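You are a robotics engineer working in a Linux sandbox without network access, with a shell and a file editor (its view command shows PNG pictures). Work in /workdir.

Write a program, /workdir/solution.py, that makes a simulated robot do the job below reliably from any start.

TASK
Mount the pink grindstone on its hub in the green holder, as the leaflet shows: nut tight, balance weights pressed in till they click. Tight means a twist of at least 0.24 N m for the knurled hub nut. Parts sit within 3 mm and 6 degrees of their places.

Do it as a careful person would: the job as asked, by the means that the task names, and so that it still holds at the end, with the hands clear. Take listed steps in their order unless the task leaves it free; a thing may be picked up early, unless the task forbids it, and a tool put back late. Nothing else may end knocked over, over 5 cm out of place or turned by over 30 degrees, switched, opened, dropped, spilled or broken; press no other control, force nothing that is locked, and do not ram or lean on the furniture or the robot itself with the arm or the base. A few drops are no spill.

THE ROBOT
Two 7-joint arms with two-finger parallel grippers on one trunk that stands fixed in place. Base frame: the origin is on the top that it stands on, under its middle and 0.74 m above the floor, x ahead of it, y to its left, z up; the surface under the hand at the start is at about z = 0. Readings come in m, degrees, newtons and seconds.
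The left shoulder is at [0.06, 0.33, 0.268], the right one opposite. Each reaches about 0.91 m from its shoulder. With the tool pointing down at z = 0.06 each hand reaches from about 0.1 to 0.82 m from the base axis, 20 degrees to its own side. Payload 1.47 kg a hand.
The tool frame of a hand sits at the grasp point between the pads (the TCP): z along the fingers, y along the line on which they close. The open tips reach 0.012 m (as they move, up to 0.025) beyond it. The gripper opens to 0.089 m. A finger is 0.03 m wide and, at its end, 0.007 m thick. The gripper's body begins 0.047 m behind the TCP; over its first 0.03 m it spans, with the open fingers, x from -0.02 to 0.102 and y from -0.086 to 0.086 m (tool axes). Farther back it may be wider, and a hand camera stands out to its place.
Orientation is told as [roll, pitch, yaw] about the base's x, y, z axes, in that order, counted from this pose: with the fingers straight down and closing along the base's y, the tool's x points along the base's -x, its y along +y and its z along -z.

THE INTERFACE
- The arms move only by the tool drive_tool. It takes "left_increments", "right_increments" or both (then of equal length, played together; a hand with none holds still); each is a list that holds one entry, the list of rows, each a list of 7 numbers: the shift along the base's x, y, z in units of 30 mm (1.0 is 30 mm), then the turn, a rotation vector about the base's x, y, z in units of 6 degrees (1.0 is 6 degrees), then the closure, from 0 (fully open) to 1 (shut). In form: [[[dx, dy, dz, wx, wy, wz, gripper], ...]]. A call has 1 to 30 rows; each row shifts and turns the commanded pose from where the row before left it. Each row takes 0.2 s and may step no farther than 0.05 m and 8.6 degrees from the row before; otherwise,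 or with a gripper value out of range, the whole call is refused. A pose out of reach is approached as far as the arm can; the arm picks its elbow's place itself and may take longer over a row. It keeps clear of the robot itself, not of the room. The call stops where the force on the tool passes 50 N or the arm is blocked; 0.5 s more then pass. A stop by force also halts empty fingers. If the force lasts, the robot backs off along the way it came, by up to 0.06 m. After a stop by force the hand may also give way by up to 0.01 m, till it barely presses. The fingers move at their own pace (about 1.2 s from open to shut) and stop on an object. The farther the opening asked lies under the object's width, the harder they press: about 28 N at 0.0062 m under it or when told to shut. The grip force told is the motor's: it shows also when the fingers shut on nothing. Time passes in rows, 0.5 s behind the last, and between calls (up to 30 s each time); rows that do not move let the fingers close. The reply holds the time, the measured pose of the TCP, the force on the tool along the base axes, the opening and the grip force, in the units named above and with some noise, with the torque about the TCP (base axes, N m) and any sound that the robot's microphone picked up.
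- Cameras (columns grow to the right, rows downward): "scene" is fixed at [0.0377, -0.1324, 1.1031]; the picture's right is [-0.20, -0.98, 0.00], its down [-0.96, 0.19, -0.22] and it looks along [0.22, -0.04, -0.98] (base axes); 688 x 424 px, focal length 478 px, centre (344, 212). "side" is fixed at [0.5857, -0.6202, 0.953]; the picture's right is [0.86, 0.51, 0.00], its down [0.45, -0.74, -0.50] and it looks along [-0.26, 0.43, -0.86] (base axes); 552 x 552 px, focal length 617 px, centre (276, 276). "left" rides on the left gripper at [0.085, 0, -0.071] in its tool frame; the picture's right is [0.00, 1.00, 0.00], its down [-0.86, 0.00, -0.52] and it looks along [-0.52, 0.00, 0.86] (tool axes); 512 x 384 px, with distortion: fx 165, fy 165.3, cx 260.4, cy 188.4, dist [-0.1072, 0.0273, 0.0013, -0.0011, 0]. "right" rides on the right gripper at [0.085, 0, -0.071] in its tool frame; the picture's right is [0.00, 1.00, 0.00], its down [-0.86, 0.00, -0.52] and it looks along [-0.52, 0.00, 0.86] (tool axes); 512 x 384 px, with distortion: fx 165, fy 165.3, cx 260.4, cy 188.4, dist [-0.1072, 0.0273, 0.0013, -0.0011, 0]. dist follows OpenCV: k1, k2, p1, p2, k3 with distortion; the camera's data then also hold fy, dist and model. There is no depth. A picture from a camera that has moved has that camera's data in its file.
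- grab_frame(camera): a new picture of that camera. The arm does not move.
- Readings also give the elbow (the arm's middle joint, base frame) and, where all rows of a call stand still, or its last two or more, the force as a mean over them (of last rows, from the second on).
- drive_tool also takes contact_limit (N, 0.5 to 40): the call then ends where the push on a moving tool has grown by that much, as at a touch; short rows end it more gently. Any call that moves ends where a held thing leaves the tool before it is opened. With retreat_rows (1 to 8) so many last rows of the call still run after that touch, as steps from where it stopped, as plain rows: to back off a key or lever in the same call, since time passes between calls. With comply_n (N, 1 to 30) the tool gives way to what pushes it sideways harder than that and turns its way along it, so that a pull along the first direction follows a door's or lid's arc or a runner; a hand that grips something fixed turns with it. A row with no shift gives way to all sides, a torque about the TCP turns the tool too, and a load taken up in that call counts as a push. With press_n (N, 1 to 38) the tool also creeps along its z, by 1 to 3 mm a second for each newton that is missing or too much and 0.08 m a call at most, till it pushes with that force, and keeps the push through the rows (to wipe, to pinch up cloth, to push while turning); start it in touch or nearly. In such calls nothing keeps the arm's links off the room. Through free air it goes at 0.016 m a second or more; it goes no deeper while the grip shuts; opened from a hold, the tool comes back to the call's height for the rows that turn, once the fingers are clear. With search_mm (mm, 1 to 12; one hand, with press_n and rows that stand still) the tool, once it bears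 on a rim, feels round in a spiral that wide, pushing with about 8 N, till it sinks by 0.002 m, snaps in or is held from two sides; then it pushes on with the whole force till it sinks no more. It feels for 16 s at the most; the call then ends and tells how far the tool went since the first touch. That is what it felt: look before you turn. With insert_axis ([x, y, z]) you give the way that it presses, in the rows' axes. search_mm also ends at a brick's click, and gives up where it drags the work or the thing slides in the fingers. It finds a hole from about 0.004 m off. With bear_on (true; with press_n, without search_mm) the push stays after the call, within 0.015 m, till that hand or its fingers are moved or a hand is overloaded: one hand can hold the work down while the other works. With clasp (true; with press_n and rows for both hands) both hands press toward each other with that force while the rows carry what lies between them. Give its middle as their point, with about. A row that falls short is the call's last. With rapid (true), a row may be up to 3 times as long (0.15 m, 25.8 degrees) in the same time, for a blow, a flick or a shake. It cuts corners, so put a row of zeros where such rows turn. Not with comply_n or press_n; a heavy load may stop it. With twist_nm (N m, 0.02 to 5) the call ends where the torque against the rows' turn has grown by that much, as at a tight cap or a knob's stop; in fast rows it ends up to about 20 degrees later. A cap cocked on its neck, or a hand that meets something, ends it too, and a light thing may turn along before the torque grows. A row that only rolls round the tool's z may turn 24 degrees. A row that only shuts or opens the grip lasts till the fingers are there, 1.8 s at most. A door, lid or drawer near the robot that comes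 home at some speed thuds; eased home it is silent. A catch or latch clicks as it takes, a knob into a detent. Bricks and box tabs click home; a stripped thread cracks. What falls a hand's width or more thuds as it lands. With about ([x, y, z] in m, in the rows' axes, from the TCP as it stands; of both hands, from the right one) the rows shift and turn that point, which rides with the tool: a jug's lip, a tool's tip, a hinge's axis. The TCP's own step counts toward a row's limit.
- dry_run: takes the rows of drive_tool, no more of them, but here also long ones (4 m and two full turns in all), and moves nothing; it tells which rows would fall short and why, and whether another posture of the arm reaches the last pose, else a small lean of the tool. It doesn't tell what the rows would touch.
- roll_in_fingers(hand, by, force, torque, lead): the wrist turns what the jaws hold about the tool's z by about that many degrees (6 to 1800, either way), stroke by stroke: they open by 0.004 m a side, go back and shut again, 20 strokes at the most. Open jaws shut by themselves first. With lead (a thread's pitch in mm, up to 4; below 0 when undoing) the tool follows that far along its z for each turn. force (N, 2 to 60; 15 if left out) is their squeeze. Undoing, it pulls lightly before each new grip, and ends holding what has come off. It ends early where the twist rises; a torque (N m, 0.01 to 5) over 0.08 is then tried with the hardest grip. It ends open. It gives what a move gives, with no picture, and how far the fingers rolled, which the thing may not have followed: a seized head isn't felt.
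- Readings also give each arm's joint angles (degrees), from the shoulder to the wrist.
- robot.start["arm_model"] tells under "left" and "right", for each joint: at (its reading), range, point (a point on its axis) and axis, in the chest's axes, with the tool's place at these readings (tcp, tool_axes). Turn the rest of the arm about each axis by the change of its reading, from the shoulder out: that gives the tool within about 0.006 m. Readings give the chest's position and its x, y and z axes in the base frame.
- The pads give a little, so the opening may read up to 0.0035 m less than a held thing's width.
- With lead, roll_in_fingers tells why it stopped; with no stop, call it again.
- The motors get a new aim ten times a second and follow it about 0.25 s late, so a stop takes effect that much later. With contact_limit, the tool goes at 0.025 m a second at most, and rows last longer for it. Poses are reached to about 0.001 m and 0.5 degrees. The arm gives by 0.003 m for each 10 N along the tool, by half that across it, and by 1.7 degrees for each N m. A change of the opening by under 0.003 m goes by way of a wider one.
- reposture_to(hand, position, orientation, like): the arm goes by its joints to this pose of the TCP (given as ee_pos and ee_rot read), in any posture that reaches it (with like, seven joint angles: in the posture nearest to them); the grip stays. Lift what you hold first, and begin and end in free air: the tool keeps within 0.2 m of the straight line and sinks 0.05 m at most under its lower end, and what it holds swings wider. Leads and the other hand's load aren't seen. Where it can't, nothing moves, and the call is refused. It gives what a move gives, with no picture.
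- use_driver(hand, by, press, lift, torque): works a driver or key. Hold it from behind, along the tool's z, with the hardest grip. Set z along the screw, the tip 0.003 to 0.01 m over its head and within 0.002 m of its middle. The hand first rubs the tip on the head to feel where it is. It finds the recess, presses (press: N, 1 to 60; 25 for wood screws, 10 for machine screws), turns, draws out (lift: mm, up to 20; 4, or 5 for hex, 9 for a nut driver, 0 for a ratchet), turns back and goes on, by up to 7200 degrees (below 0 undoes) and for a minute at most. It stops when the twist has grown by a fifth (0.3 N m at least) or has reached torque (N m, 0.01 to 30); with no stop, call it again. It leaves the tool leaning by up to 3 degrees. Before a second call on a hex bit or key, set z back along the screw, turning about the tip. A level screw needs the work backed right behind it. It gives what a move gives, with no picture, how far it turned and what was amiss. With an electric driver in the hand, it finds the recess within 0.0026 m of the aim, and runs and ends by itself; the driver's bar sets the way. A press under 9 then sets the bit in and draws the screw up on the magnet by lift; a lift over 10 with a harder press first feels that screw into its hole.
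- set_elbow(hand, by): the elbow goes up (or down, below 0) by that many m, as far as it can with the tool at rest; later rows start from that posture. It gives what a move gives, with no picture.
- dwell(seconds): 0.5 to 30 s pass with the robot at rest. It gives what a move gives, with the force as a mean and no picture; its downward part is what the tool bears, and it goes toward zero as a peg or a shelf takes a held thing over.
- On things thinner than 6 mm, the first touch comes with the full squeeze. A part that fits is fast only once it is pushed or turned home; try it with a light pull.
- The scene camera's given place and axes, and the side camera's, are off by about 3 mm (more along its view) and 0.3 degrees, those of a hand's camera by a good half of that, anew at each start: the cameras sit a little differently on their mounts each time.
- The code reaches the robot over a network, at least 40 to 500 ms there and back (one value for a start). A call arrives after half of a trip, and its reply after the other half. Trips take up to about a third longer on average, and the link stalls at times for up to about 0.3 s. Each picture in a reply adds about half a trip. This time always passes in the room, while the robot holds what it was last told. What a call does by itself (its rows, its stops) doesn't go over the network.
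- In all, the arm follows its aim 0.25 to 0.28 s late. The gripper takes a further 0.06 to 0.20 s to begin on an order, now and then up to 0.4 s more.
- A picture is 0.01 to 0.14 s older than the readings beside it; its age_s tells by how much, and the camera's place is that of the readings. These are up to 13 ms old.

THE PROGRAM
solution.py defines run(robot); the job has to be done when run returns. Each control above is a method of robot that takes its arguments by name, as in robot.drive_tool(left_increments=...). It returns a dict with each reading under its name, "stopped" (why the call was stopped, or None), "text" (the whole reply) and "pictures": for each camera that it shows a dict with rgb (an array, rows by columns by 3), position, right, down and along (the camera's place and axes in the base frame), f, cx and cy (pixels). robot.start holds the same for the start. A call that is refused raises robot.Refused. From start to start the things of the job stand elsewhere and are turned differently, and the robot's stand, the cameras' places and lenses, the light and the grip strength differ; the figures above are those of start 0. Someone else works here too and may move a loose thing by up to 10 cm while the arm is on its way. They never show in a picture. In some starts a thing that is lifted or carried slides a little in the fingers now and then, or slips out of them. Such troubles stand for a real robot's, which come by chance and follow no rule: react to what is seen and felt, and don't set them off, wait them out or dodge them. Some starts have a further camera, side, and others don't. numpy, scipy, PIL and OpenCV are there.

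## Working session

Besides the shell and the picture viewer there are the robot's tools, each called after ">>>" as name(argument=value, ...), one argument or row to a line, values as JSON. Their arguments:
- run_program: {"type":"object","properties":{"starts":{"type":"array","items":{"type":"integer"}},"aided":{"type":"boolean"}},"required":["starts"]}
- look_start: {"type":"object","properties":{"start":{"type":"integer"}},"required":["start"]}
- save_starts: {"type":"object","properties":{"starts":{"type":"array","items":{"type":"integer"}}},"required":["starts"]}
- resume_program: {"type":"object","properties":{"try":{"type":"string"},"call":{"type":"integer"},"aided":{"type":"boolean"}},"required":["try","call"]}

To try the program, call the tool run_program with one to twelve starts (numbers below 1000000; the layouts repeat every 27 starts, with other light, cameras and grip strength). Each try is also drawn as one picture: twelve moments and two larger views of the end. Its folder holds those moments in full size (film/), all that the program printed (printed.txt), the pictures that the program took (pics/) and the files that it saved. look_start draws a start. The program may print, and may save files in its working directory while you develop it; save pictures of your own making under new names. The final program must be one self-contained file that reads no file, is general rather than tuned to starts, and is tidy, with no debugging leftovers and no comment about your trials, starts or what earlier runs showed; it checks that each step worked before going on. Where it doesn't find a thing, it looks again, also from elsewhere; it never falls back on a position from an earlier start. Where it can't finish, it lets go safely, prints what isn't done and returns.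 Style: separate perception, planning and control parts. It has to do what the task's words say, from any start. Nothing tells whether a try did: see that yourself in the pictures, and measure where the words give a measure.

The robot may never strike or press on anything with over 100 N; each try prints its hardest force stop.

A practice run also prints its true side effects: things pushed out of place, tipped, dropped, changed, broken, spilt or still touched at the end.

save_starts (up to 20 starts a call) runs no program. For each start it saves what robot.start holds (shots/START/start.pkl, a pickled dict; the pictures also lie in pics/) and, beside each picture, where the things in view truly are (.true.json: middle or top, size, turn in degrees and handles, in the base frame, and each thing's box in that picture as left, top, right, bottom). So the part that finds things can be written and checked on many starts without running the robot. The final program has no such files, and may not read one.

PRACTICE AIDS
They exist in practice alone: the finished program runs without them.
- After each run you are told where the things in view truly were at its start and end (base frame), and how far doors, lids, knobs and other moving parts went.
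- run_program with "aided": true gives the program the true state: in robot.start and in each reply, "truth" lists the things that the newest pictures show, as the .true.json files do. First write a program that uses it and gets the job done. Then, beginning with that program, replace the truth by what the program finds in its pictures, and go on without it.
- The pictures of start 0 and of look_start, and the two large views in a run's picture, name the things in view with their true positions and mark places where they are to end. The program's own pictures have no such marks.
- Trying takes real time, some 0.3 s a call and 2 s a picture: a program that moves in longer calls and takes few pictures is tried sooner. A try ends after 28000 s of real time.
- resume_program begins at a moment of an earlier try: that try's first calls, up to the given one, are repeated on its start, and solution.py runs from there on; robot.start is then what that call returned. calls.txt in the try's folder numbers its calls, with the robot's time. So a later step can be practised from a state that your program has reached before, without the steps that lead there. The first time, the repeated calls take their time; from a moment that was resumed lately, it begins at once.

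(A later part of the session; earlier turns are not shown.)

```bash
cd /workdir; cat src/p8_job.py
```

```text
ATTEMPTS = 9
NUT_TORQUES = (0.32, 0.28)
# The hands' push on the stone; one that lies on the fingers would ride up them if it were pushed harder.
CRADLE_FORCE, CLASP_FORCE = 5.0, 18.0
# How high and how slanted a seated part may look; one that is not seated stands higher than that.
SEAT_TOLERANCES = {"hub": (0.005, 6), "blotter": (0.003, 6), "stone": (0.003, 4), "flange": (0.003, 7),
                   "nut": (0.003, 9)}


class Handler:
    """Takes up, carries and sets down parts with one hand."""

    def __init__(self, scout):
        self.scout, self.pilot, self.rig = scout, scout.pilot, scout.rig
        self.planner, self.bench = scout.planner, scout.bench

    def in_hand(self, hand):
        return self.pilot.held[hand].moved(self.rig.rotation(hand), self.rig.position(hand))

    def in_tool_axes(self, hand, part):
        return part.seen_from(self.rig.rotation(hand), self.rig.position(hand))

    def fetch(self, kind, seats):
        """Takes up a loose part of a kind so that it can go to one of the seats for its grip; gives the hand."""
        def onward(hand, held):
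            return self.planner.placings(hand, held, seats(held))

        parts = self.scout.loose(kind)
        hand = self.take_up(parts, grips, onward)
        if hand is None:
            self.set_aside(parts[0], onward)
            raise Setback(f"the {kind} first had to be moved to where there is more room")
        return hand

    def set_aside(self, part, onward=None):
        """Moves a loose part to a free spot on the bench, and as nearly upright as can be."""
        planner = self.planner.supposing([part])
        for lean in sorted({0, 90, *part.shape.toppled}) if part.lying else (0,):
            places = planner.handy_places(part.kind, lean, onward)
            ways = partial(bench_grips, lean=lean) if part.lying else grips
            if hand := self.take_up([part], ways, partial(planner.settings, places)):
                if not self.set_down(hand, places):
                    raise Setback(f"the {hand} arm finds no way to a free spot")
                return
        self.scout.lose(part)
        raise Setback(f"no hand can take up the {part.kind} at {part.middle.round(3)}")

    def turn_over(self, hand):
        """Lays aside a part that proves to be upside down in the hand, to be taken up the right way later."""
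        self.rig.shift(hand, (CARRY_HEIGHT - self.in_hand(hand).foot[2]) * UP, speed=0.02)
        self.pilot.held[hand] = held = self.pilot.held[hand].flipped()
        for lean in (90, 180):
            if self.set_down(hand, self.planner.handy_places(held.kind, lean)):
                return

    def set_down(self, hand, places):
        """Sets the held part down at one of the places on the bench; tells whether the hand got to any."""
        if not self.pilot.reach_any(self.planner.settings(places, hand, self.pilot.held[hand])):
            return False
        self.check_grip(hand)
        level = places[0][0].foot * UP
        self.rig.shift(hand, -backing(self.rig.rotation(hand), self.rise(hand, level) - 0.006), contact_limit=5)
        self.lower(hand, level, 3)
        part = self.release(hand)
        part.foot[2] = level[2]
        self.bench.parts.append(part)
        self.scout.expect(part, self.scout.look(hand))
        return True

    def take_up(self, parts, ways, onward):
        """Takes up the handiest of the parts; gives the hand, or None."""
        spoilt = []
        for _ in range(ATTEMPTS):
            plans = [(part, *plan) for part in parts
                     if (plan := self.planner.picking(part, ways(part), onward, spoilt))]
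            if not plans:
                break
            part, stance, held = min(plans, key=lambda plan: plan[1].cost - 10 * plan[0].lying)
            self.rig.set_opening(stance.hand, held.span + JAW_ROOM)
            if self.pilot.reach(stance) and self.grasp(part, stance, held):
                return stance.hand
            spoilt.append(stance)
        return None

    def grasp(self, part, stance, held):
        """Goes down to a part, grips it and comes back up; tells whether it is in the hand."""
        rig, hand, rotation = self.rig, stance.hand, stance.rotation
        self.scout.expect(part, self.scout.look(hand))
        if not rig.reaches({hand: (part.foot - rotation @ held.foot, rotation)}):
            return False
        aloft = backing(rotation, part.shape.height * abs(part.axis[2]) * 0.5 + 0.018)
        rig.move(hand, part.foot - rotation @ held.foot + aloft, rotation)
        views = self.scout.look(hand)
        if self.scout.confirm(part, views):
            position = part.foot - rotation @ held.foot
            rig.align(hand, position, rotation, speed=0.025, contact_limit=5)
            leeway = 0.008 if part.kind == "blotter" else 0.003
            if np.linalg.norm(rig.position(hand) - position) < leeway and self.grip(hand, part, held):
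                rig.shift(hand, LIFT_OFF * UP, speed=0.02)
                rig.move(hand, stance.position, rotation)
                self.pilot.check_hold(hand)
                return True
        rig.move(hand, stance.position, rotation)
        self.scout.expect(part, views)
        return False

    def grip(self, hand, part, held):
        """Closes the fingers on a part, lightly on card; tells whether they have it."""
        squeeze = 0.003 if part.kind == "blotter" else 0.009
        self.rig.set_opening(hand, held.span - squeeze)
        if self.rig.grip_force(hand) < 5:
            self.rig.set_opening(hand, self.rig.opening(hand) - squeeze)
        across, _, along = self.in_tool_axes(hand, part).foot
        self.pilot.held[hand] = replace(held, foot=np.array([across, held.foot[1], along]))
        if not self.pilot.holds(hand):
            self.pilot.held[hand] = None
            self.rig.set_opening(hand, held.span + JAW_ROOM)
            return False
        self.bench.parts.remove(part)
        return True

    def check_grip(self, hand):
        """Measures how the part sits between the fingers."""
        views = self.scout.look(hand)
        self.pilot.check_hold(hand)
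        part, _ = fit_held(views, self.in_hand(hand), self.rig.rotation(hand)[:, 1])
        self.pilot.held[hand] = self.in_tool_axes(hand, part)

    def bring(self, hand, seats, entry):
        """Takes the held part, upright, to just over the height at which it enters a seat; gives that seat."""
        options = seats(self.pilot.held[hand])
        stance = self.pilot.reach_any(self.planner.placings(hand, self.pilot.held[hand], options))
        if not stance:
            raise Setback(f"the {hand} arm finds no way to the place of the {self.pilot.held[hand].kind}")
        seat = min((foot for foot, _ in options), key=lambda foot: level_gap(foot, self.in_hand(hand).foot))
        for clearance in (0.014, 0.004):
            self.check_grip(hand)
            position = seat * [1, 1, 0] + (entry + clearance) * UP - stance.rotation @ self.pilot.held[hand].foot
            self.rig.align(hand, position, stance.rotation, speed=0.025, contact_limit=6)
        return seat

    def rise(self, hand, seat):
        """How far the held part is over its seat."""
        return self.in_hand(hand).foot[2] - seat[2]

    def lower(self, hand, seat, force):
        """Lowers the held part till it bears on something."""
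        self.pilot.check_hold(hand)
        self.rig.feel([hand], -(self.rise(hand, seat) + 0.004) * UP, force)

    def feel_in(self, hand, seat, force, search_mm=3):
        """Lowers the held part; if it bears on a rim, feels round for the way in. Tells whether it is in."""
        self.lower(hand, seat, force)
        if self.rise(hand, seat) > 0.003:
            self.check_grip(hand)
        if self.rise(hand, seat) > 0.003:
            self.rig.stand(hand, 3, press_n=force, search_mm=search_mm, insert_axis=[0, 0, -1])
        return self.rise(hand, seat) < 0.003

    def release(self, hand):
        """Lets go and rises clear; gives the part as it was last held."""
        part, rig = self.in_hand(hand), self.rig
        rig.set_opening(hand, self.pilot.held[hand].span + (0.008 if part.kind == "weight" else JAW_ROOM))
        self.pilot.held[hand] = None
        self.withdraw(hand)
        return part

    def withdraw(self, hand):
        rig = self.rig
        rig.shift(hand, backing(rig.rotation(hand), 0.015), speed=0.03)
        rig.shift(hand, max(CARRY_HEIGHT + 0.03 - rig.position(hand)[2], 0.005) * UP)

    def press(self, point, yaws, opening, force):
        """Feels down with the fingertips towards a point of the stack; tells how far over it they met something."""
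        stance = self.pilot.reach_any(self.planner.pressings(point, yaws, opening))
        if not stance:
            raise Trouble("no hand gets over the stack to press on it")
        rig, hand = self.rig, stance.hand
        rig.set_opening(hand, opening)
        touching, way = point + tip_depth(opening) * UP, STUD_TOP + 0.008 - point[2]
        rig.align(hand, touching + way * UP, stance.rotation, contact_limit=5)
        rig.feel([hand], -(way + 0.003 + 0.0003 * force) * UP, force)
        rise = rig.position(hand)[2] - touching[2]
        rig.move(hand, stance.position, speed=0.05)
        return rise

    def put_down(self, hand):
        """Sets whatever is still in the hand down on what is beneath it; gives the part as it was last held."""
        if self.pilot.holds(hand):
            self.rig.feel([hand], -(self.in_hand(hand).foot[2] + 0.004) * UP, 3, speed=0.02)
        return self.release(hand)


class StoneBearer:
    """Takes the stone from its rest to the hub between both hands."""

    def __init__(self, scout):
        self.scout, self.pilot, self.rig = scout, scout.pilot, scout.rig
        self.planner, self.bench = scout.planner, scout.bench
        self.cradle, self.stone, self.source = None, None, None

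    def inward(self, hand):
        return unit(self.rig.rotation(hand)[:, 2] * [1, 1, 0])

    def go_to(self, foot, gap, speed, **options):
        ways = {hand: self.cradle.pose(hand, foot, gap)[0] - self.rig.position(hand) for hand in HANDS}
        return self.rig.move_both(ways, speed, **options)

    def squeeze(self, steps):
        """Brings the hands' push on the stone's rim to what its hold needs; tells whether that was reached."""
        wanted = CRADLE_FORCE if self.cradle.touch < 0 else CLASP_FORCE
        for _ in range(steps):
            lacks = {hand: wanted + self.rig.force(hand) @ self.inward(hand) for hand in HANDS}
            if np.mean(list(lacks.values())) < 1.5:
                return True
            self.rig.move_both({hand: min(lacks[hand] / 2200, 0.003) * self.inward(hand) for hand in HANDS}, 0.01)
        return False

    def take(self, stone, cradle):
        """Lifts the stone; tells whether it came up."""
        rig, self.cradle, aloft = self.rig, cradle, carried(stone.foot, CRADLE_HEIGHT)
        for hand in HANDS:
            rig.set_opening(hand, cradle.opening)
            stance = self.planner.stance_at(hand, *cradle.pose(hand, aloft, cradle.free_gap))
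            if not self.pilot.reach(stance, other_stays=hand == HANDS[1]):
                return False
        self.scout.expect(stone, self.scout.look(*HANDS))
        if not rig.reaches({hand: cradle.pose(hand, stone.foot, 0.0) for hand in HANDS}):
            return False
        self.go_to(stone.foot + 0.045 * UP, cradle.free_gap, 0.08)
        views = self.scout.look(*HANDS)
        if self.scout.confirm(stone, views) and not self.go_to(stone.foot, cradle.free_gap, 0.02, contact_limit=6):
            if not self.go_to(stone.foot, 0.001, 0.02, contact_limit=6) and self.squeeze(10):
                self.bench.parts.remove(stone)
                self.stone, self.source = stone, stone.foot
                self.bear(stone.foot + 0.012 * UP, 0.015)
                self.check_hold()
                self.bear(aloft, 0.05)
                return True
            self.part_hands({hand: cradle.pose(hand, stone.foot, cradle.free_gap + 0.003)[0] for hand in HANDS})
        self.raise_hands()
        self.scout.expect(stone, views)
        return False

    def bear(self, foot, speed, swung=0.0):
        """Carries the stone to a place and a share of the swing.

        The robot stops when a finger loses touch; the hold is then checked before going on.
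        """
        rig = self.rig
        for _ in range(ATTEMPTS):
            swing = np.mean([wrap(self.cradle.bearings[hand] + swung * self.cradle.swing - azimuth(-self.inward(hand)))
                             for hand in HANDS])
            held = [self.stone.seen_from(rig.rotation(hand), rig.position(hand)) for hand in HANDS]
            paths = rig.carrying(self.stone.foot, foot - self.stone.foot, swing * UP, speed)
            if not rig.reaches({hand: (places[-1], axes[-1]) for hand, (places, axes) in paths.items()}):
                raise Setback("the arms cannot both reach the stone's next place")
            stopped = rig.follow(paths)
            self.stone = Part("stone", np.mean([part.moved(rig.rotation(hand), rig.position(hand)).foot
                                                for part, hand in zip(held, HANDS)], axis=0))
            if not stopped:
                return
            self.check_hold()
        raise Setback("the arms were stopped again and again while they carried the stone")

    def check_hold(self):
        """Renews the squeeze and measures how the stone lies between the hands."""
        felt = self.squeeze(3)
        guesses = [pose for sunk in (0.0, 0.004) for pose in leaning(self.stone.moved(np.eye(3), -sunk * UP), 5, 10)]
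        stone, support = fit_part(self.scout.look(*HANDS), guesses, np.eye(3), 0.005, LEVEL)
        if support > 0.8 * LEAST_SUPPORT["stone"] and stone.foot[2] > self.stone.foot[2] - 0.008:
            self.stone = stone
        elif not felt:
            raise Setback("the stone is neither seen nor felt between the hands")

    def put_on(self):
        """Sets the lifted stone on the hub."""
        for height, speed in ((CRADLE_HEIGHT, 0.05), (STUD_TOP + 0.006, 0.02), (SPIGOT_TOP + 0.004, 0.02)):
            self.check_hold()
            self.bear(self.bench.holder.origin + height * UP, speed, swung=1.0)
        self.put_down(STONE_SEAT)

    def put_back(self):
        """Sets the stone down on the hub if it is over that, or else where it came from; gives it as last held."""
        if level_gap(self.stone.foot, self.bench.holder.origin) < 0.01:
            return self.put_down(STONE_SEAT)
        if level_gap(self.stone.foot, self.source) > 0.004 and self.squeeze(4):
            with contextlib.suppress(Setback):
                self.bear(carried(self.source, CRADLE_HEIGHT), 0.03)
        return self.put_down(self.source[2])

    def put_down(self, height):
        """Lowers the stone till it bears on something, at a height at the latest; lets go and gives it as last held."""
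        rig, stone, self.stone = self.rig, self.stone, None
        lowest = rig.position("left")[2] + height - 0.003 - stone.foot[2]
        apart = {hand: rig.position(hand) - (self.cradle.free_gap + 0.004) * self.inward(hand) for hand in HANDS}
        for _ in range(ATTEMPTS):
            stopped = rig.feel(HANDS, (lowest - rig.position("left")[2]) * UP, 8)
            if LOST_TOUCH not in (stopped or "") or rig.position("left")[2] < lowest + 0.006 or not self.squeeze(3):
                break
        self.part_hands(apart)
        self.raise_hands()
        return stone

    def part_hands(self, goals):
        """A move ends where the fingers lose touch, so it is repeated."""
        for _ in range(4):
            ways = {hand: (goals[hand] - self.rig.position(hand)) * [1, 1, 0] for hand in HANDS}
            if max(map(np.linalg.norm, ways.values())) > 0.002:
                self.rig.move_both(ways, 0.01)

    def raise_hands(self):
        self.rig.move_both({hand: max(CRADLE_HEIGHT - self.rig.position(hand)[2], 0.005) * UP for hand in HANDS}, 0.06)


class Job:
    """The steps of the leaflet, each with a check of whether it worked."""

    def __init__(self, scout):
        self.scout, self.pilot, self.rig = scout, scout.pilot, scout.rig
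        self.planner, self.bench = scout.planner, scout.bench
        self.handler, self.bearer = Handler(scout), StoneBearer(scout)
        self.failed_cradles, self.empty_holes, self.nut_is_tight = [], [], False

    def steps(self):
        """For each of STEP_NAMES, what is done and what tells whether it worked."""
        def blotter(seat):
            return partial(self.mount_blotter, seat), partial(self.inspect_ring, "blotter", seat)

        return [(self.mount_hub, partial(self.inspect, "hub", HUB_SEAT)),
                blotter(LOWER_BLOTTER_SEAT),
                (self.mount_stone, partial(self.inspect_ring, "stone", STONE_SEAT)),
                blotter(UPPER_BLOTTER_SEAT),
                (self.mount_flange, partial(self.inspect_ring, "flange", FLANGE_SEAT)),
                (self.start_nut, partial(self.inspect, "nut", NUT_START)),
                (self.tighten_nut, self.inspect_nut),
                *[(self.mount_weight, self.inspect_weight)] * COUNTS["weight"]]

    def persist(self, act, check):
        """Repeats a step till its check is passed. A part that fell over the holder may be in its place."""
        for _ in range(ATTEMPTS):
            try:
                act()
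            except Setback as setback:
                print(f"Setback: {setback}.")
                part = self.empty_hands()
                if part is None:
                    continue
                if level_gap(part.foot, self.bench.holder.origin) > 0.03:
                    self.scout.lose(part)
                    continue
            if check():
                return
        raise Trouble(f"{ATTEMPTS} attempts have failed")

    def empty_hands(self):
        """Sets down what is held; gives the part as it was last held, or None."""
        for hand in HANDS:
            if self.pilot.held[hand]:
                return self.handler.put_down(hand)
        return self.bearer.put_back() if self.bearer.stone else None

    def stand_clear(self):
        self.empty_hands()
        for hand in HANDS:
            self.pilot.make_way(hand, spheres(self.bench.holder.origin + STUD_TOP * UP, 0.12))

    def on_axis(self, height):
        return lambda _: [(self.bench.holder.origin + height * UP, yaw) for yaw in YAWS]

    def in_holes(self, held):
        """The fingers stay on the weight's outer side."""
        flip = 180 * (held.middle[0] < 0)
        return [(hole, azimuth(hole - self.bench.holder.origin) + flip) for hole in self.empty_holes]

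    def inspect(self, kind, seat):
        """Whether a part that was just let go sits at its height on the holder's axis."""
        origin, (most_rise, most_lean) = self.bench.holder.origin, SEAT_TOLERANCES[kind]
        part, support = fit_stacked(self.scout.circle_stack(2), kind, origin, spaced(seat, seat + 0.027, 0.003))
        if support < 0.8 * SURE_SUPPORT[kind]:
            self.scout.lose(part)
            return False
        if level_gap(part.foot, origin) < 0.003 and -0.006 < part.foot[2] - seat < most_rise and part.lean < most_lean:
            part = Part(kind, origin + seat * UP, mounted=True)
        self.bench.parts.append(part)
        return part.mounted

    def inspect_ring(self, kind, seat):
        """As inspect, but a part that has caught on the spigot is first pushed down."""
        origin = self.bench.holder.origin
        if self.inspect(kind, seat):
            return True
        for part in self.bench.loose(kind):
            if level_gap(part.middle, origin) < 0.008:
                yaws = YAWS[np.abs(wrap(YAWS + 90 - azimuth(part.axis), 180)) < (40 if part.lean > 5 else 91)]
                self.handler.press(origin + (seat + part.shape.height) * UP, yaws, SHAPES["hub"].grip_width + 0.009,
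                                   5 if kind == "blotter" else 10)
                self.bench.parts.remove(part)
                return self.inspect(kind, seat)
        return False

    def mount_hub(self):
        """The square foot is turned on the socket's rim till it drops in."""
        rig, handler, seats = self.rig, self.handler, self.on_axis(HUB_SEAT)
        if (hub := self.scout.loose("hub")[0]).lying:
            handler.set_aside(hub)
        hand = handler.fetch("hub", seats)
        seat = handler.bring(hand, seats, COLLAR_TOP)
        handler.lower(hand, seat, 5)
        angle = self.planner.swing(rig.stance(hand), seat, 100.0, rig.opening(hand))
        if handler.rise(hand, seat) > 0.004 and angle:
            turns = turn(np.outer(np.linspace(0, angle, MOST_ROWS + 1)[1:], UP))
            rig.follow({hand: (seat + turns @ (rig.position(hand) - seat), turns @ rig.rotation(hand))},
                       press_n=6, insert_axis=[0, 0, -1], twist_nm=0.15)
            rig.stand(hand, 10, press_n=6, insert_axis=[0, 0, -1])
        handler.release(hand)

    def mount_blotter(self, height):
        handler, seats = self.handler, self.on_axis(height)
        hand = handler.fetch("blotter", seats)
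        handler.lower(hand, handler.bring(hand, seats, SPIGOT_TOP), 5)
        handler.release(hand)

    def clear_round_holder(self):
        """Moves away the loose parts that the mounted stone would make hard to get at."""
        for part in self.bench.loose():
            if part.kind != "stone" and level_gap(part.middle, self.bench.holder.origin) < 0.16:
                if self.planner.later_effort(part, grips(part)) > 3.5:
                    self.handler.set_aside(part)

    def mount_stone(self):
        self.clear_round_holder()
        stone = self.scout.loose("stone")[0]
        cradle = self.planner.cradling(stone, self.failed_cradles)
        if cradle is None:
            others = [part for part in self.bench.loose() if part is not stone]
            self.handler.set_aside(min(others, key=lambda part: level_gap(part.middle, stone.middle)))
            raise Setback("room had to be made beside the stone")
        if not self.bearer.take(stone, cradle):
            self.failed_cradles.append(cradle)
            raise Setback("the hands got no hold of the stone")
        self.bearer.put_on()

    def mount_flange(self):
        """A flange that has fallen may have landed with its holes down."""
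        handler, seats = self.handler, self.on_axis(FLANGE_SEAT)
        hand = handler.fetch("flange", seats)
        seat = handler.bring(hand, seats, SPIGOT_TOP)
        if "flange" in self.pilot.slipped_kinds and find_holes(self.scout.look(hand), handler.in_hand(hand))[1] < 0.07:
            handler.turn_over(hand)
            raise Setback("the flange showed no holes on top")
        handler.feel_in(hand, seat, 6)
        handler.release(hand)

    def start_nut(self):
        """Only the nut's foot takes the thread; a nut that slides over it is laid aside to be turned over."""
        handler, seats = self.handler, self.on_axis(NUT_START)
        hand = handler.fetch("nut", seats)
        seat = handler.bring(hand, seats, STUD_TOP)
        handler.feel_in(hand, seat, 5)
        if handler.rise(hand, seat) < -0.002:
            handler.lower(hand, seat - 0.004 * UP, 5)
        if handler.rise(hand, seat) < -0.0055:
            handler.turn_over(hand)
            raise Setback("the nut slid over the thread")
        handler.release(hand)

    def tighten_nut(self):
        """Rolls the nut down; the lesser torque is for fingers that slip before the greater one."""
        rig, nut = self.rig, self.bench.stack("nut")[0]
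        held, _ = next(grips(nut))
        stance = self.pilot.reach_any([
            replace(stance, cost=stance.cost + abs(stance.joints[6]) / 200)
            for hand in HANDS for stance in self.planner.placings(hand, held, self.on_axis(NUT_SEAT)(held))])
        if not stance:
            raise Trouble("no hand gets over the nut")
        hand = stance.hand
        rig.set_opening(hand, nut.shape.grip_width + JAW_ROOM)
        rig.align(hand, nut.foot - stance.rotation @ held.foot, stance.rotation, speed=0.025, contact_limit=5)
        self.nut_is_tight = any(rig.screw(hand, torque) for torque in NUT_TORQUES)
        nut.foot[2] = max((rig.position(hand) + rig.rotation(hand) @ held.foot)[2], NUT_SEAT)
        self.handler.withdraw(hand)

    def inspect_nut(self):
        """Whether the tight nut bears on the flange; the flange's holes are found in the same views."""
        views, nut = self.scout.circle_stack(3), self.bench.stack("nut")[0]
        seen, _ = fit_stacked(views, "nut", self.bench.holder.origin, spaced(NUT_SEAT, STUD_TOP, 0.003))
        nut.foot[2] = max(seen.foot[2], NUT_SEAT)
        holes, clearness = find_holes(views, self.bench.stack("flange")[0])
        self.empty_holes = list(holes * [1, 1, 0] + WEIGHT_SEAT * UP)
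        return self.nut_is_tight and nut.foot[2] < NUT_SEAT + 0.0025 and clearness > 0.1

    def mount_weight(self):
        handler = self.handler
        self.rig.sounds.clear()
        hand = handler.fetch("weight", self.in_holes)
        for search_mm in (3, 4, 5):
            seat = handler.bring(hand, self.in_holes, NUT_SEAT)
            if handler.feel_in(hand, seat, 10, search_mm) or self.rig.heard_click():
                break
            self.rig.shift(hand, (CARRY_HEIGHT - handler.in_hand(hand).foot[2]) * UP, speed=0.03)
        else:
            handler.lower(hand, seat, 5)
        handler.release(hand)

    def inspect_weight(self):
        """Whether a further weight stands in a hole and has clicked; it is pressed home if it has not yet."""
        views = self.scout.circle_stack(2)
        weights = [Part("weight", hole, mounted=True) for hole in self.empty_holes]
        supports = [fit_resting(views, [weight], 0.002)[1] for weight in weights]
        weight = weights[int(np.argmax(supports))]
        if not self.rig.heard_click() and not (max(supports) > LEAST_SUPPORT["weight"] and self.press_home(weight)):
            self.scout.lose(weight)
            return False
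        if any("pop" in sound for sound in self.rig.sounds):
            for earlier in self.bench.stack("weight"):
                self.press_home(earlier)
        self.bench.parts.append(weight)
        del self.empty_holes[weights.index(weight)]
        return True

    def press_home(self, weight):
        """Presses on a weight with shut fingertips that miss the nut; tells whether it clicked or is that deep."""
        outward = azimuth(weight.foot - self.bench.holder.origin)
        point = weight.foot + weight.shape.height * UP + 0.011 * heading(outward)
        for force in (14, 24):
            rise = self.handler.press(point, outward + np.array([0.0, 180.0]), 0.0, force)
            if self.rig.heard_click():
                return True
        return abs(rise) < 0.002


STEP_NAMES = ("hub into the holder", "first blotter on", "stone on", "second blotter on", "outer flange on",
              "nut on the stud", "nut tight", "first weight in", "second weight in", "third weight in")


def run(robot):
    job, done = None, 0
    try:
        rig = Rig(robot)
        bench, views = find_bench(rig)
        job = Job(Scout(Pilot(rig, Planner(rig.chains, bench))))
        job.scout.survey(views)
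        for act, check in job.steps():
            job.persist(act, check)
            print(f"Done: {STEP_NAMES[done]}.")
            done += 1
    except (Trouble, robot.Refused) as trouble:
        print(f"Stopped: {trouble}. Not done: {', '.join(STEP_NAMES[done:])}.")
    finally:
        if job:
            job.stand_clear()
```

```bash
cd /workdir; cat src/p6_control.py src/p7_scout.py
```

```text
# ======================================================================================
# Control: the robot's moves and readings
# ======================================================================================

ROW_SECONDS, ROW_SHIFT, ROW_TURN, MOST_ROWS = 0.2, 0.03, 6.0, 30
LOST_TOUCH = "the held thing left the tool"


def eased(count):
    """Shares of a way, row by row, that start and end gently and then rest for a row."""
    share = np.append(np.arange(1, count + 1) / count, 1.0)
    return share * share * (3 - 2 * share)


class Rig:
    """The robot with its latest readings."""

    def __init__(self, robot):
        self.robot, self.state = robot, robot.start
        self.chains = {hand: Chain(robot.start, hand) for hand in HANDS}
        self.asked_opening = {hand: self.opening(hand) for hand in HANDS}
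        self.mounts = {hand: self.mount(hand, robot.start["pictures"][hand]) for hand in HANDS}
        self.mount_errors, self.bench_colours = {}, {}
        self.sounds = []

    def position(self, hand):
        return np.array(self.state[hand + "_ee_pos"])

    def rotation(self, hand):
        return Rotation.from_euler("xyz", self.state[hand + "_ee_rot"], degrees=True).as_matrix() @ TOOL_DOWN

    def pose(self, hand):
        return self.position(hand), self.rotation(hand)

    def opening(self, hand):
        return float(np.clip(self.state[hand + "_gripper_width"], 0, FULL_OPENING))

    def grip_force(self, hand):
        return self.state[hand + "_gripper_force"]

    def force(self, hand):
        return np.array(self.state[hand + "_contact_force"])

    def joints(self):
        return {hand: np.array(self.state[hand + "_joint angles"]) for hand in HANDS}

    def stance(self, hand):
        return Stance(hand, *self.pose(hand), self.joints()[hand])

    def call(self, control, **arguments):
        """Calls a control, keeps its readings and sounds, and gives its reply."""
        reply = getattr(self.robot, control)(**arguments)
        self.state = {**self.state, **reply}
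        self.sounds += [line for line in reply["text"].splitlines() if line.startswith("heard")]
        return reply

    def mount(self, hand, picture):
        """The place and the axes of a hand's camera in the tool's axes."""
        position, rotation = self.pose(hand)
        return np.array([picture["position"] - position] + [picture[axis] for axis in CAMERA_AXES]) @ rotation

    def view(self, camera, picture):
        if camera in HANDS:
            position, rotation = self.pose(camera)
            offset, *axes = self.mounts[camera] @ rotation.T
            picture = {**picture, **dict(zip(CAMERA_AXES, axes)), "position": position + offset}
        links = np.vstack([MAST] + [np.vstack([self.chains[hand].column, self.chains[hand].links(joints)[0]])
                                    for hand, joints in self.joints().items()])
        hands = [(*self.pose(hand), hand_boxes(self.opening(hand), self.opening(hand))) for hand in HANDS]
        view = View(camera, picture, links, hands, self.bench_colours.get(camera))
        self.bench_colours[camera] = view.bench_colour
        view.remount(self.mount_errors.get(camera, np.zeros(6)))
        return view

    def look(self, *cameras):
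        """New views, taken with the arms at rest."""
        self.rest()
        return [self.view(camera, self.call("grab_frame", camera=camera)["pictures"][camera]) for camera in cameras]

    def rest(self, seconds=0.5):
        self.call("dwell", seconds=seconds)

    def rows(self, hand, positions, rotations):
        """The rows that take a hand from where it is through the given poses."""
        positions = np.vstack([self.position(hand), positions])
        rotations = np.concatenate([self.rotation(hand)[None], rotations])
        turns = Rotation.from_matrix(rotations[1:] @ rotations[:-1].transpose(0, 2, 1)).as_rotvec(degrees=True)
        closure = np.full(len(turns), 1 - self.asked_opening[hand] / FULL_OPENING)
        return np.column_stack([np.diff(positions, axis=0) / ROW_SHIFT, turns / ROW_TURN, closure]).tolist()

    def follow(self, paths, **options):
        """Takes each hand along its path of poses; gives the reason if that was stopped."""
        rows = {hand: self.rows(hand, *path) for hand, path in paths.items()}
        for first in range(0, len(next(iter(rows.values()))), MOST_ROWS):
            batch = {hand + "_increments": [rows[hand][first:first + MOST_ROWS]] for hand in rows}
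            stopped = self.call("drive_tool", **batch, **options)["stopped"]
            if stopped:
                return stopped
        return None

    def line(self, hand, position, rotation, shares):
        start, axes = self.pose(hand)
        twist = np.zeros(3) if rotation is None else Rotation.from_matrix(rotation @ axes.T).as_rotvec(degrees=True)
        return start + np.outer(shares, position - start), turn(np.outer(shares, twist)) @ axes

    def move(self, hand, position, rotation=None, speed=0.1, **options):
        """A straight move that starts and ends gently."""
        angle = 0.0 if rotation is None else Rotation.from_matrix(rotation @ self.rotation(hand).T).magnitude()
        count = max(np.linalg.norm(position - self.position(hand)) / (speed * ROW_SECONDS), np.degrees(angle) / 4.5)
        return self.follow({hand: self.line(hand, position, rotation, eased(int(count) + 2))}, **options)

    def align(self, hand, position, rotation, speed=0.1, **options):
        """A move, and further ones that take out what the arm has lagged behind."""
        for _ in range(3):
            stopped = self.move(hand, position, rotation, speed, **options)
            if stopped or np.linalg.norm((position - self.position(hand)) * [1, 1, 0.6]) < 0.0008:
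                break
        return stopped

    def shift(self, hand, way, **options):
        return self.move(hand, self.position(hand) + way, **options)

    def move_both(self, ways, speed, **options):
        """Shifts both hands together, each by its own way."""
        shares = eased(int(max(map(np.linalg.norm, ways.values())) / (speed * ROW_SECONDS)) + 2)
        return self.follow({hand: self.line(hand, self.position(hand) + ways[hand], None, np.append(shares, 1.0))
                            for hand in HANDS}, **options)

    def carrying(self, centre, way, twist, speed):
        """The paths on which both hands move as one body that shifts by a way and turns about a centre."""
        shares = eased(int(max(np.linalg.norm(way) / (speed * ROW_SECONDS), np.linalg.norm(twist) / 2.5)) + 2)
        turns, centres = turn(np.outer(shares, twist)), centre + np.outer(shares, way)
        return {hand: (centres + turns @ (self.position(hand) - centre), turns @ self.rotation(hand)) for hand in HANDS}

    def feel(self, hands, way, force, speed=0.008):
        """Moves hands at an even pace till a touch; gives the reason if that was stopped."""
        count = int(np.linalg.norm(way) / (speed * ROW_SECONDS)) + 1
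        shares = np.arange(1, count + 1) / count
        paths = {hand: self.line(hand, self.position(hand) + way, None, shares) for hand in hands}
        return self.follow(paths, contact_limit=force)

    def stand(self, hand, count, **options):
        """Rows that do not move."""
        return self.follow({hand: self.line(hand, self.position(hand), None, np.ones(count))}, **options)

    def set_opening(self, hand, opening):
        opening = float(np.clip(opening, 0, FULL_OPENING))
        if abs(opening - self.asked_opening[hand]) > 1e-4:
            self.asked_opening[hand] = opening
            self.stand(hand, 1)

    def screw(self, hand, torque):
        """Rolls a nut down its thread till something stops it; tells whether that was the torque."""
        for _ in range(5):
            stopped = self.call("roll_in_fingers", hand=hand, by=1800, force=20, torque=torque,
                                lead=THREAD_LEAD_MM)["stopped"]
            if stopped:
                break
        self.asked_opening[hand] = self.opening(hand)
        return "rose to the torque" in (stopped or "")

    def heard_click(self):
        """Whether a catch has snapped in, and not popped out again, since the sounds were cleared."""
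        catches = [sound for sound in self.sounds if "snap" in sound or "pop" in sound]
        return bool(catches) and catches[-1].rfind("snap") > catches[-1].rfind("pop")

    def reaches(self, poses):
        """Whether the robot itself finds straight moves of the hands to their poses within its reach."""
        rows = {hand + "_increments": [self.rows(hand, *self.line(hand, *pose, np.linspace(0.1, 1, 10)))]
                for hand, pose in poses.items()}
        return "every row is in reach" in self.robot.dry_run(**rows)["text"]

    def reposture(self, stance):
        """Goes to a stance by the joints; tells whether the robot took that on."""
        hand = stance.hand
        angles = Rotation.from_matrix(stance.rotation @ TOOL_DOWN).as_euler("xyz", degrees=True)
        try:
            self.call("reposture_to", hand=hand, position=stance.position.tolist(),
                      orientation=angles.tolist(), like=stance.joints.tolist())
        except self.robot.Refused:
            return False
        return True

    def feel_way(self, stance):
        """Takes the tool slowly along the way that the joints would make to a stance, till any touch."""
        joints = self.joints()[stance.hand]
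        count = int(np.abs(stance.joints - joints).sum() / 2.5) + 2
        positions, rotations, _, _ = self.chains[stance.hand].forward(np.linspace(joints, stance.joints, count))
        positions += np.linspace(self.position(stance.hand) - positions[0], stance.position - positions[-1], count)
        self.follow({stance.hand: (positions, rotations)}, contact_limit=10)
        return True

    def is_at(self, stance):
        return (np.linalg.norm(self.position(stance.hand) - stance.position) < 0.005
                and alike(self.stance(stance.hand), stance))


class Pilot:
    """Takes the arms from stance to stance, and keeps track of what they hold."""

    def __init__(self, rig, planner):
        self.rig, self.planner = rig, planner
        self.held = dict.fromkeys(HANDS)
        self.last_felt, self.trail, self.slipped_kinds = rig.joints(), [], set()

    def reach(self, goal, other_stays=False):
        """Goes to a stance; tells whether the hand got there."""
        hand, rig = goal.hand, self.rig
        for travel in (rig.reposture, rig.feel_way):
            idle = self.planner.arm_spheres(other(hand), rig.joints()[other(hand)])
            routes = self.planner.routes(rig.stance(hand), goal, rig.opening(hand), self.held[hand],
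                                         idle if other_stays else idle[:0])
            for route in itertools.islice(routes, 6):
                swept = self.planner.arm_spheres(hand, sweep([stance.joints for stance in [rig.stance(hand)] + route]))
                if (other_stays or self.make_way(other(hand), swept)) and travel(route[0]):
                    for before, stance in zip(route, route[1:]):
                        self.check_hold(hand)
                        if not (rig.is_at(before) and travel(stance)):
                            break
                    self.check_hold(hand)
                    if rig.is_at(goal):
                        return True
                    break
        return False

    def reach_any(self, stances, other_stays=False):
        """Goes to the cheapest of the stances that can be reached; gives it, or None."""
        ranked = by_cost(stances, self.rig.joints())
        return next((stance for stance in ranked[:5] if self.reach(stance, other_stays)), None)

    def holds(self, hand):
        """Whether the fingers still press on something as wide as the held part."""
        return abs(self.rig.opening(hand) - self.held[hand].span) < 0.0036 and self.rig.grip_force(hand) > 1.5

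    def check_hold(self, hand):
        """If the held part is gone, keeps the tool's way from where it was last felt as its trail."""
        joints = self.rig.joints()[hand]
        if self.held[hand] and not self.holds(hand):
            self.trail = list(self.rig.chains[hand].forward(sweep([self.last_felt[hand], joints]))[0])
            self.slipped_kinds.add(self.held[hand].kind)
            raise Setback(f"the {self.held[hand].kind} slipped out of the {hand} hand")
        self.last_felt[hand] = joints

    def make_way(self, hand, needed):
        """Moves an idle arm aside if it is near the space that the other one needs; tells whether that is free."""
        def room(stance):
            return min(sphere_gaps(self.planner.arm_spheres(hand, stance.joints), needed).min(), 0.12)

        needed = np.vstack([needed, needed - [0, 0, 0.1, 0]])
        present = room(self.rig.stance(hand))
        if present < 0.05:
            self.reach_any([replace(rest, cost=rest.cost - 30 * room(rest)) for rest in self.planner.rests(hand)
                            if room(rest) > max(present + 0.01, -0.02)], other_stays=True)
        return room(self.rig.stance(hand)) > -0.025


# ======================================================================================
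# The job
# ======================================================================================

SURVEY_SIDES = {"left": (0.38, 0.2), "right": (-0.33, -0.17)}


def find_bench(rig):
    """The holder and the leaflet, with the views that showed them."""
    cameras = list(rig.robot.start["pictures"])
    views = [rig.view(camera, picture) for camera, picture in rig.robot.start["pictures"].items()]
    for _ in range(4):
        holder = find_holder(views)
        leaflet = holder and find_leaflet(views, holder)
        if leaflet:
            holder.yaw = leaflet.yaw + wrap(holder.yaw - leaflet.yaw, 90)
            feet = [chain.shoulder - [plugs, 0, 0] for chain in rig.chains.values() for plugs in (0.0, 0.05)]
            return Bench(holder, leaflet, [np.zeros(3)] + feet), views
        for hand in HANDS:
            homeward = unit((rig.chains[hand].shoulder - rig.position(hand)) * [1, 1, 0])
            rig.shift(hand, 0.05 * homeward + 0.02 * UP, contact_limit=8)
        views += rig.look(*cameras)
    raise Trouble("no picture shows the holder and the leaflet")


def share_in_sight(views, part):
    """How much of a part the best of the views would show, if it were where it is thought to be."""
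    points = part_spheres(part)[::5, :3]
    return max((in_sight(view, points, part.kind).mean() for view in best_views(views, part.middle)), default=0.0)


class Scout:
    """Takes the cameras to where they show what is needed, and keeps the knowledge of the bench fresh."""

    def __init__(self, pilot):
        self.pilot, self.rig, self.planner, self.bench = pilot, pilot.rig, pilot.planner, pilot.planner.bench
        self.doubted = set()

    def look(self, *cameras):
        views = self.rig.look(*cameras)
        for view in views:
            view.screens = list(self.bench.parts)
        return views

    def look_from(self, eyes, hands=HANDS, pitches=(5, 20), yaws=YAWS):
        """A view from one of the given places, if a hand gets to any."""
        stance = self.pilot.reach_any([stance for hand in hands for stance in self.planner.outlooks(
            hand, eyes, pitches, self.rig.opening(hand), yaws)])
        return self.look(stance.hand) if stance else []

    def look_over(self, hand, depth, side):
        """A view from high over a place in the holder's axes, or from nearer to the holder."""
        places = [[depth * (2 * share - 1), side * share, 0.27] for share in (1.0, 0.85, 0.7, 0.5)]
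        return self.look_from(self.bench.holder.to_base(places), [hand])

    def survey(self, views):
        """Calibrates the hands' cameras on the holder and finds everything on the bench."""
        bench = self.bench
        for hand, sides in SURVEY_SIDES.items():
            for side in sides:
                views += self.look_over(hand, -0.04, side)
            views += self.circle_holder(hand)
        bench.holder, self.rig.mount_errors = calibrate(views, bench.holder)
        for view in views:
            view.remount(self.rig.mount_errors.get(view.camera, np.zeros(6)))
        bench.leaflet = find_leaflet(views, bench.holder) or bench.leaflet
        bench.fixtures = find_fixtures(bench, views)
        bench.note(find_loose_parts(bench, views, *bench.bounds()))
        if any(map(bench.misses, COUNTS)):
            self.search_bench()
        bench.surveyed = True

    def circle_holder(self, hand):
        """Close views of the holder from four sides, in turn along the fingers and from straight above."""
        rotations, views = tool_rotation(0.0, YAWS), []
        wrists = np.copysign(1, self.rig.joints()[hand][6]) * np.array([135, 45, -45, -135])
        for wrist, aside in zip(wrists, (0.06, 0.0, 0.06, 0.0)):
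            stances = self.planner.stances(
                hand, self.bench.holder.origin + 0.105 * UP - aside * rotations[:, :, 0], rotations, np.zeros(3),
                hand_boxes(FULL_OPENING, FULL_OPENING), self.planner.obstacles(), least=0.012)
            if self.pilot.reach_any([replace(stance, cost=abs(stance.joints[6] - wrist)) for stance in stances]):
                views += self.look(hand)
        return views

    def search_bench(self):
        views = [view for hand, sides in SURVEY_SIDES.items() for side in (1.1 * sides[0], 0.6 * sides[1])
                 for depth in (-0.14, 0.08) for view in self.look_over(hand, depth, side)]
        self.bench.note(find_loose_parts(self.bench, views, *self.bench.bounds()))

    def search_near(self, point):
        """Looks afresh, from three sides, at the bench around a point."""
        point, inward, views = point * [1, 1, 0], self.bench.holder.origin - point * [1, 1, 0], []
        for offset in 0.085 * heading(self.bench.holder.yaw + np.array([70.0, 180.0, 290.0])):
            views += self.look_from([point + offset + share * inward + 0.24 * UP for share in (0.0, 0.25, 0.5)])
        self.bench.note(find_loose_parts(self.bench, views, point - 0.18, point + 0.18))

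    def search_for(self, kind, points):
        """Searches round one point after another, till no part of a kind is missing."""
        while points and self.bench.misses(kind):
            self.search_near(points[0])
            points = [point for point in points if level_gap(point, points[0]) > 0.13]

    def lose(self, part):
        """Forgets a part that is not where it was thought to be; looks there, and on the way on which it slipped."""
        if part in self.bench.parts:
            self.bench.parts.remove(part)
        trail, self.pilot.trail = self.pilot.trail, []
        self.search_for(part.kind, [part.middle] + trail)

    def loose(self, kind):
        """The loose parts of a kind; at least one."""
        bench = self.bench
        if not bench.loose(kind):
            self.search_bench()
        if not bench.loose(kind):
            spots = lattice([-0.22, 0.0, 0.22], spaced(-0.44, 0.48, 0.23), [0.0])
            self.search_for(kind, list(bench.holder.to_base(sorted(spots, key=np.linalg.norm))))
        if not bench.loose(kind):
            raise Trouble(f"no loose {kind} is to be seen in a pose from which it can be mounted")
        return bench.loose(kind)

    @staticmethod
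    def confirm(part, views):
        """Makes a part's place more exact; false if the views show that it is not there."""
        seen, support = fit_resting(views, [part], 0.004)
        if support < 0.75 * LEAST_SUPPORT[part.kind]:
            return share_in_sight(views, part) < 0.4
        part.foot, part.axis = seen.foot, seen.axis
        return True

    def expect(self, part, views):
        """Makes sure that a part and its neighbours are where they are thought to be, or else looks for them."""
        if not self.confirm(part, views):
            self.lose(part)
            raise Setback(f"the {part.kind} is no longer where it was seen")
        strays = [stray for stray in self.strayed(views, part.middle) if stray.kind not in self.doubted]
        if strays:
            self.doubted.add(strays[0].kind)
            self.search_near(strays[0].middle)
            raise Setback(f"a {strays[0].kind} nearby did not show where it was seen")

    def strayed(self, views, point):
        """The loose parts near a point that the views should show plainly, but do not."""
        return [part for part in self.bench.loose()
                if level_gap(part.middle, point) < 0.2 and share_in_sight(views, part) == 1
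                and fit_resting(views, [part], 0.004)[1] < 0.6 * LEAST_SUPPORT[part.kind]]

    def circle_stack(self, count):
        """Close views of the stack from several sides, with the nearer hand."""
        hand = min(HANDS, key=lambda hand: np.linalg.norm(self.rig.position(hand) - self.bench.holder.origin))
        views, first = [], azimuth(self.rig.rotation(hand)[:, 0])
        for bearing in first + np.arange(count) * 120.0:
            eyes = [self.bench.holder.origin + 0.05 * heading(bearing + swerve) + 0.225 * UP for swerve in (0, 35, -35)]
            views += self.look_from(eyes, [hand], (0,), bearing + np.array([180.0, 150.0, 210.0]))
        if len(views) < 2:
            views += self.look(hand)
        return views
```

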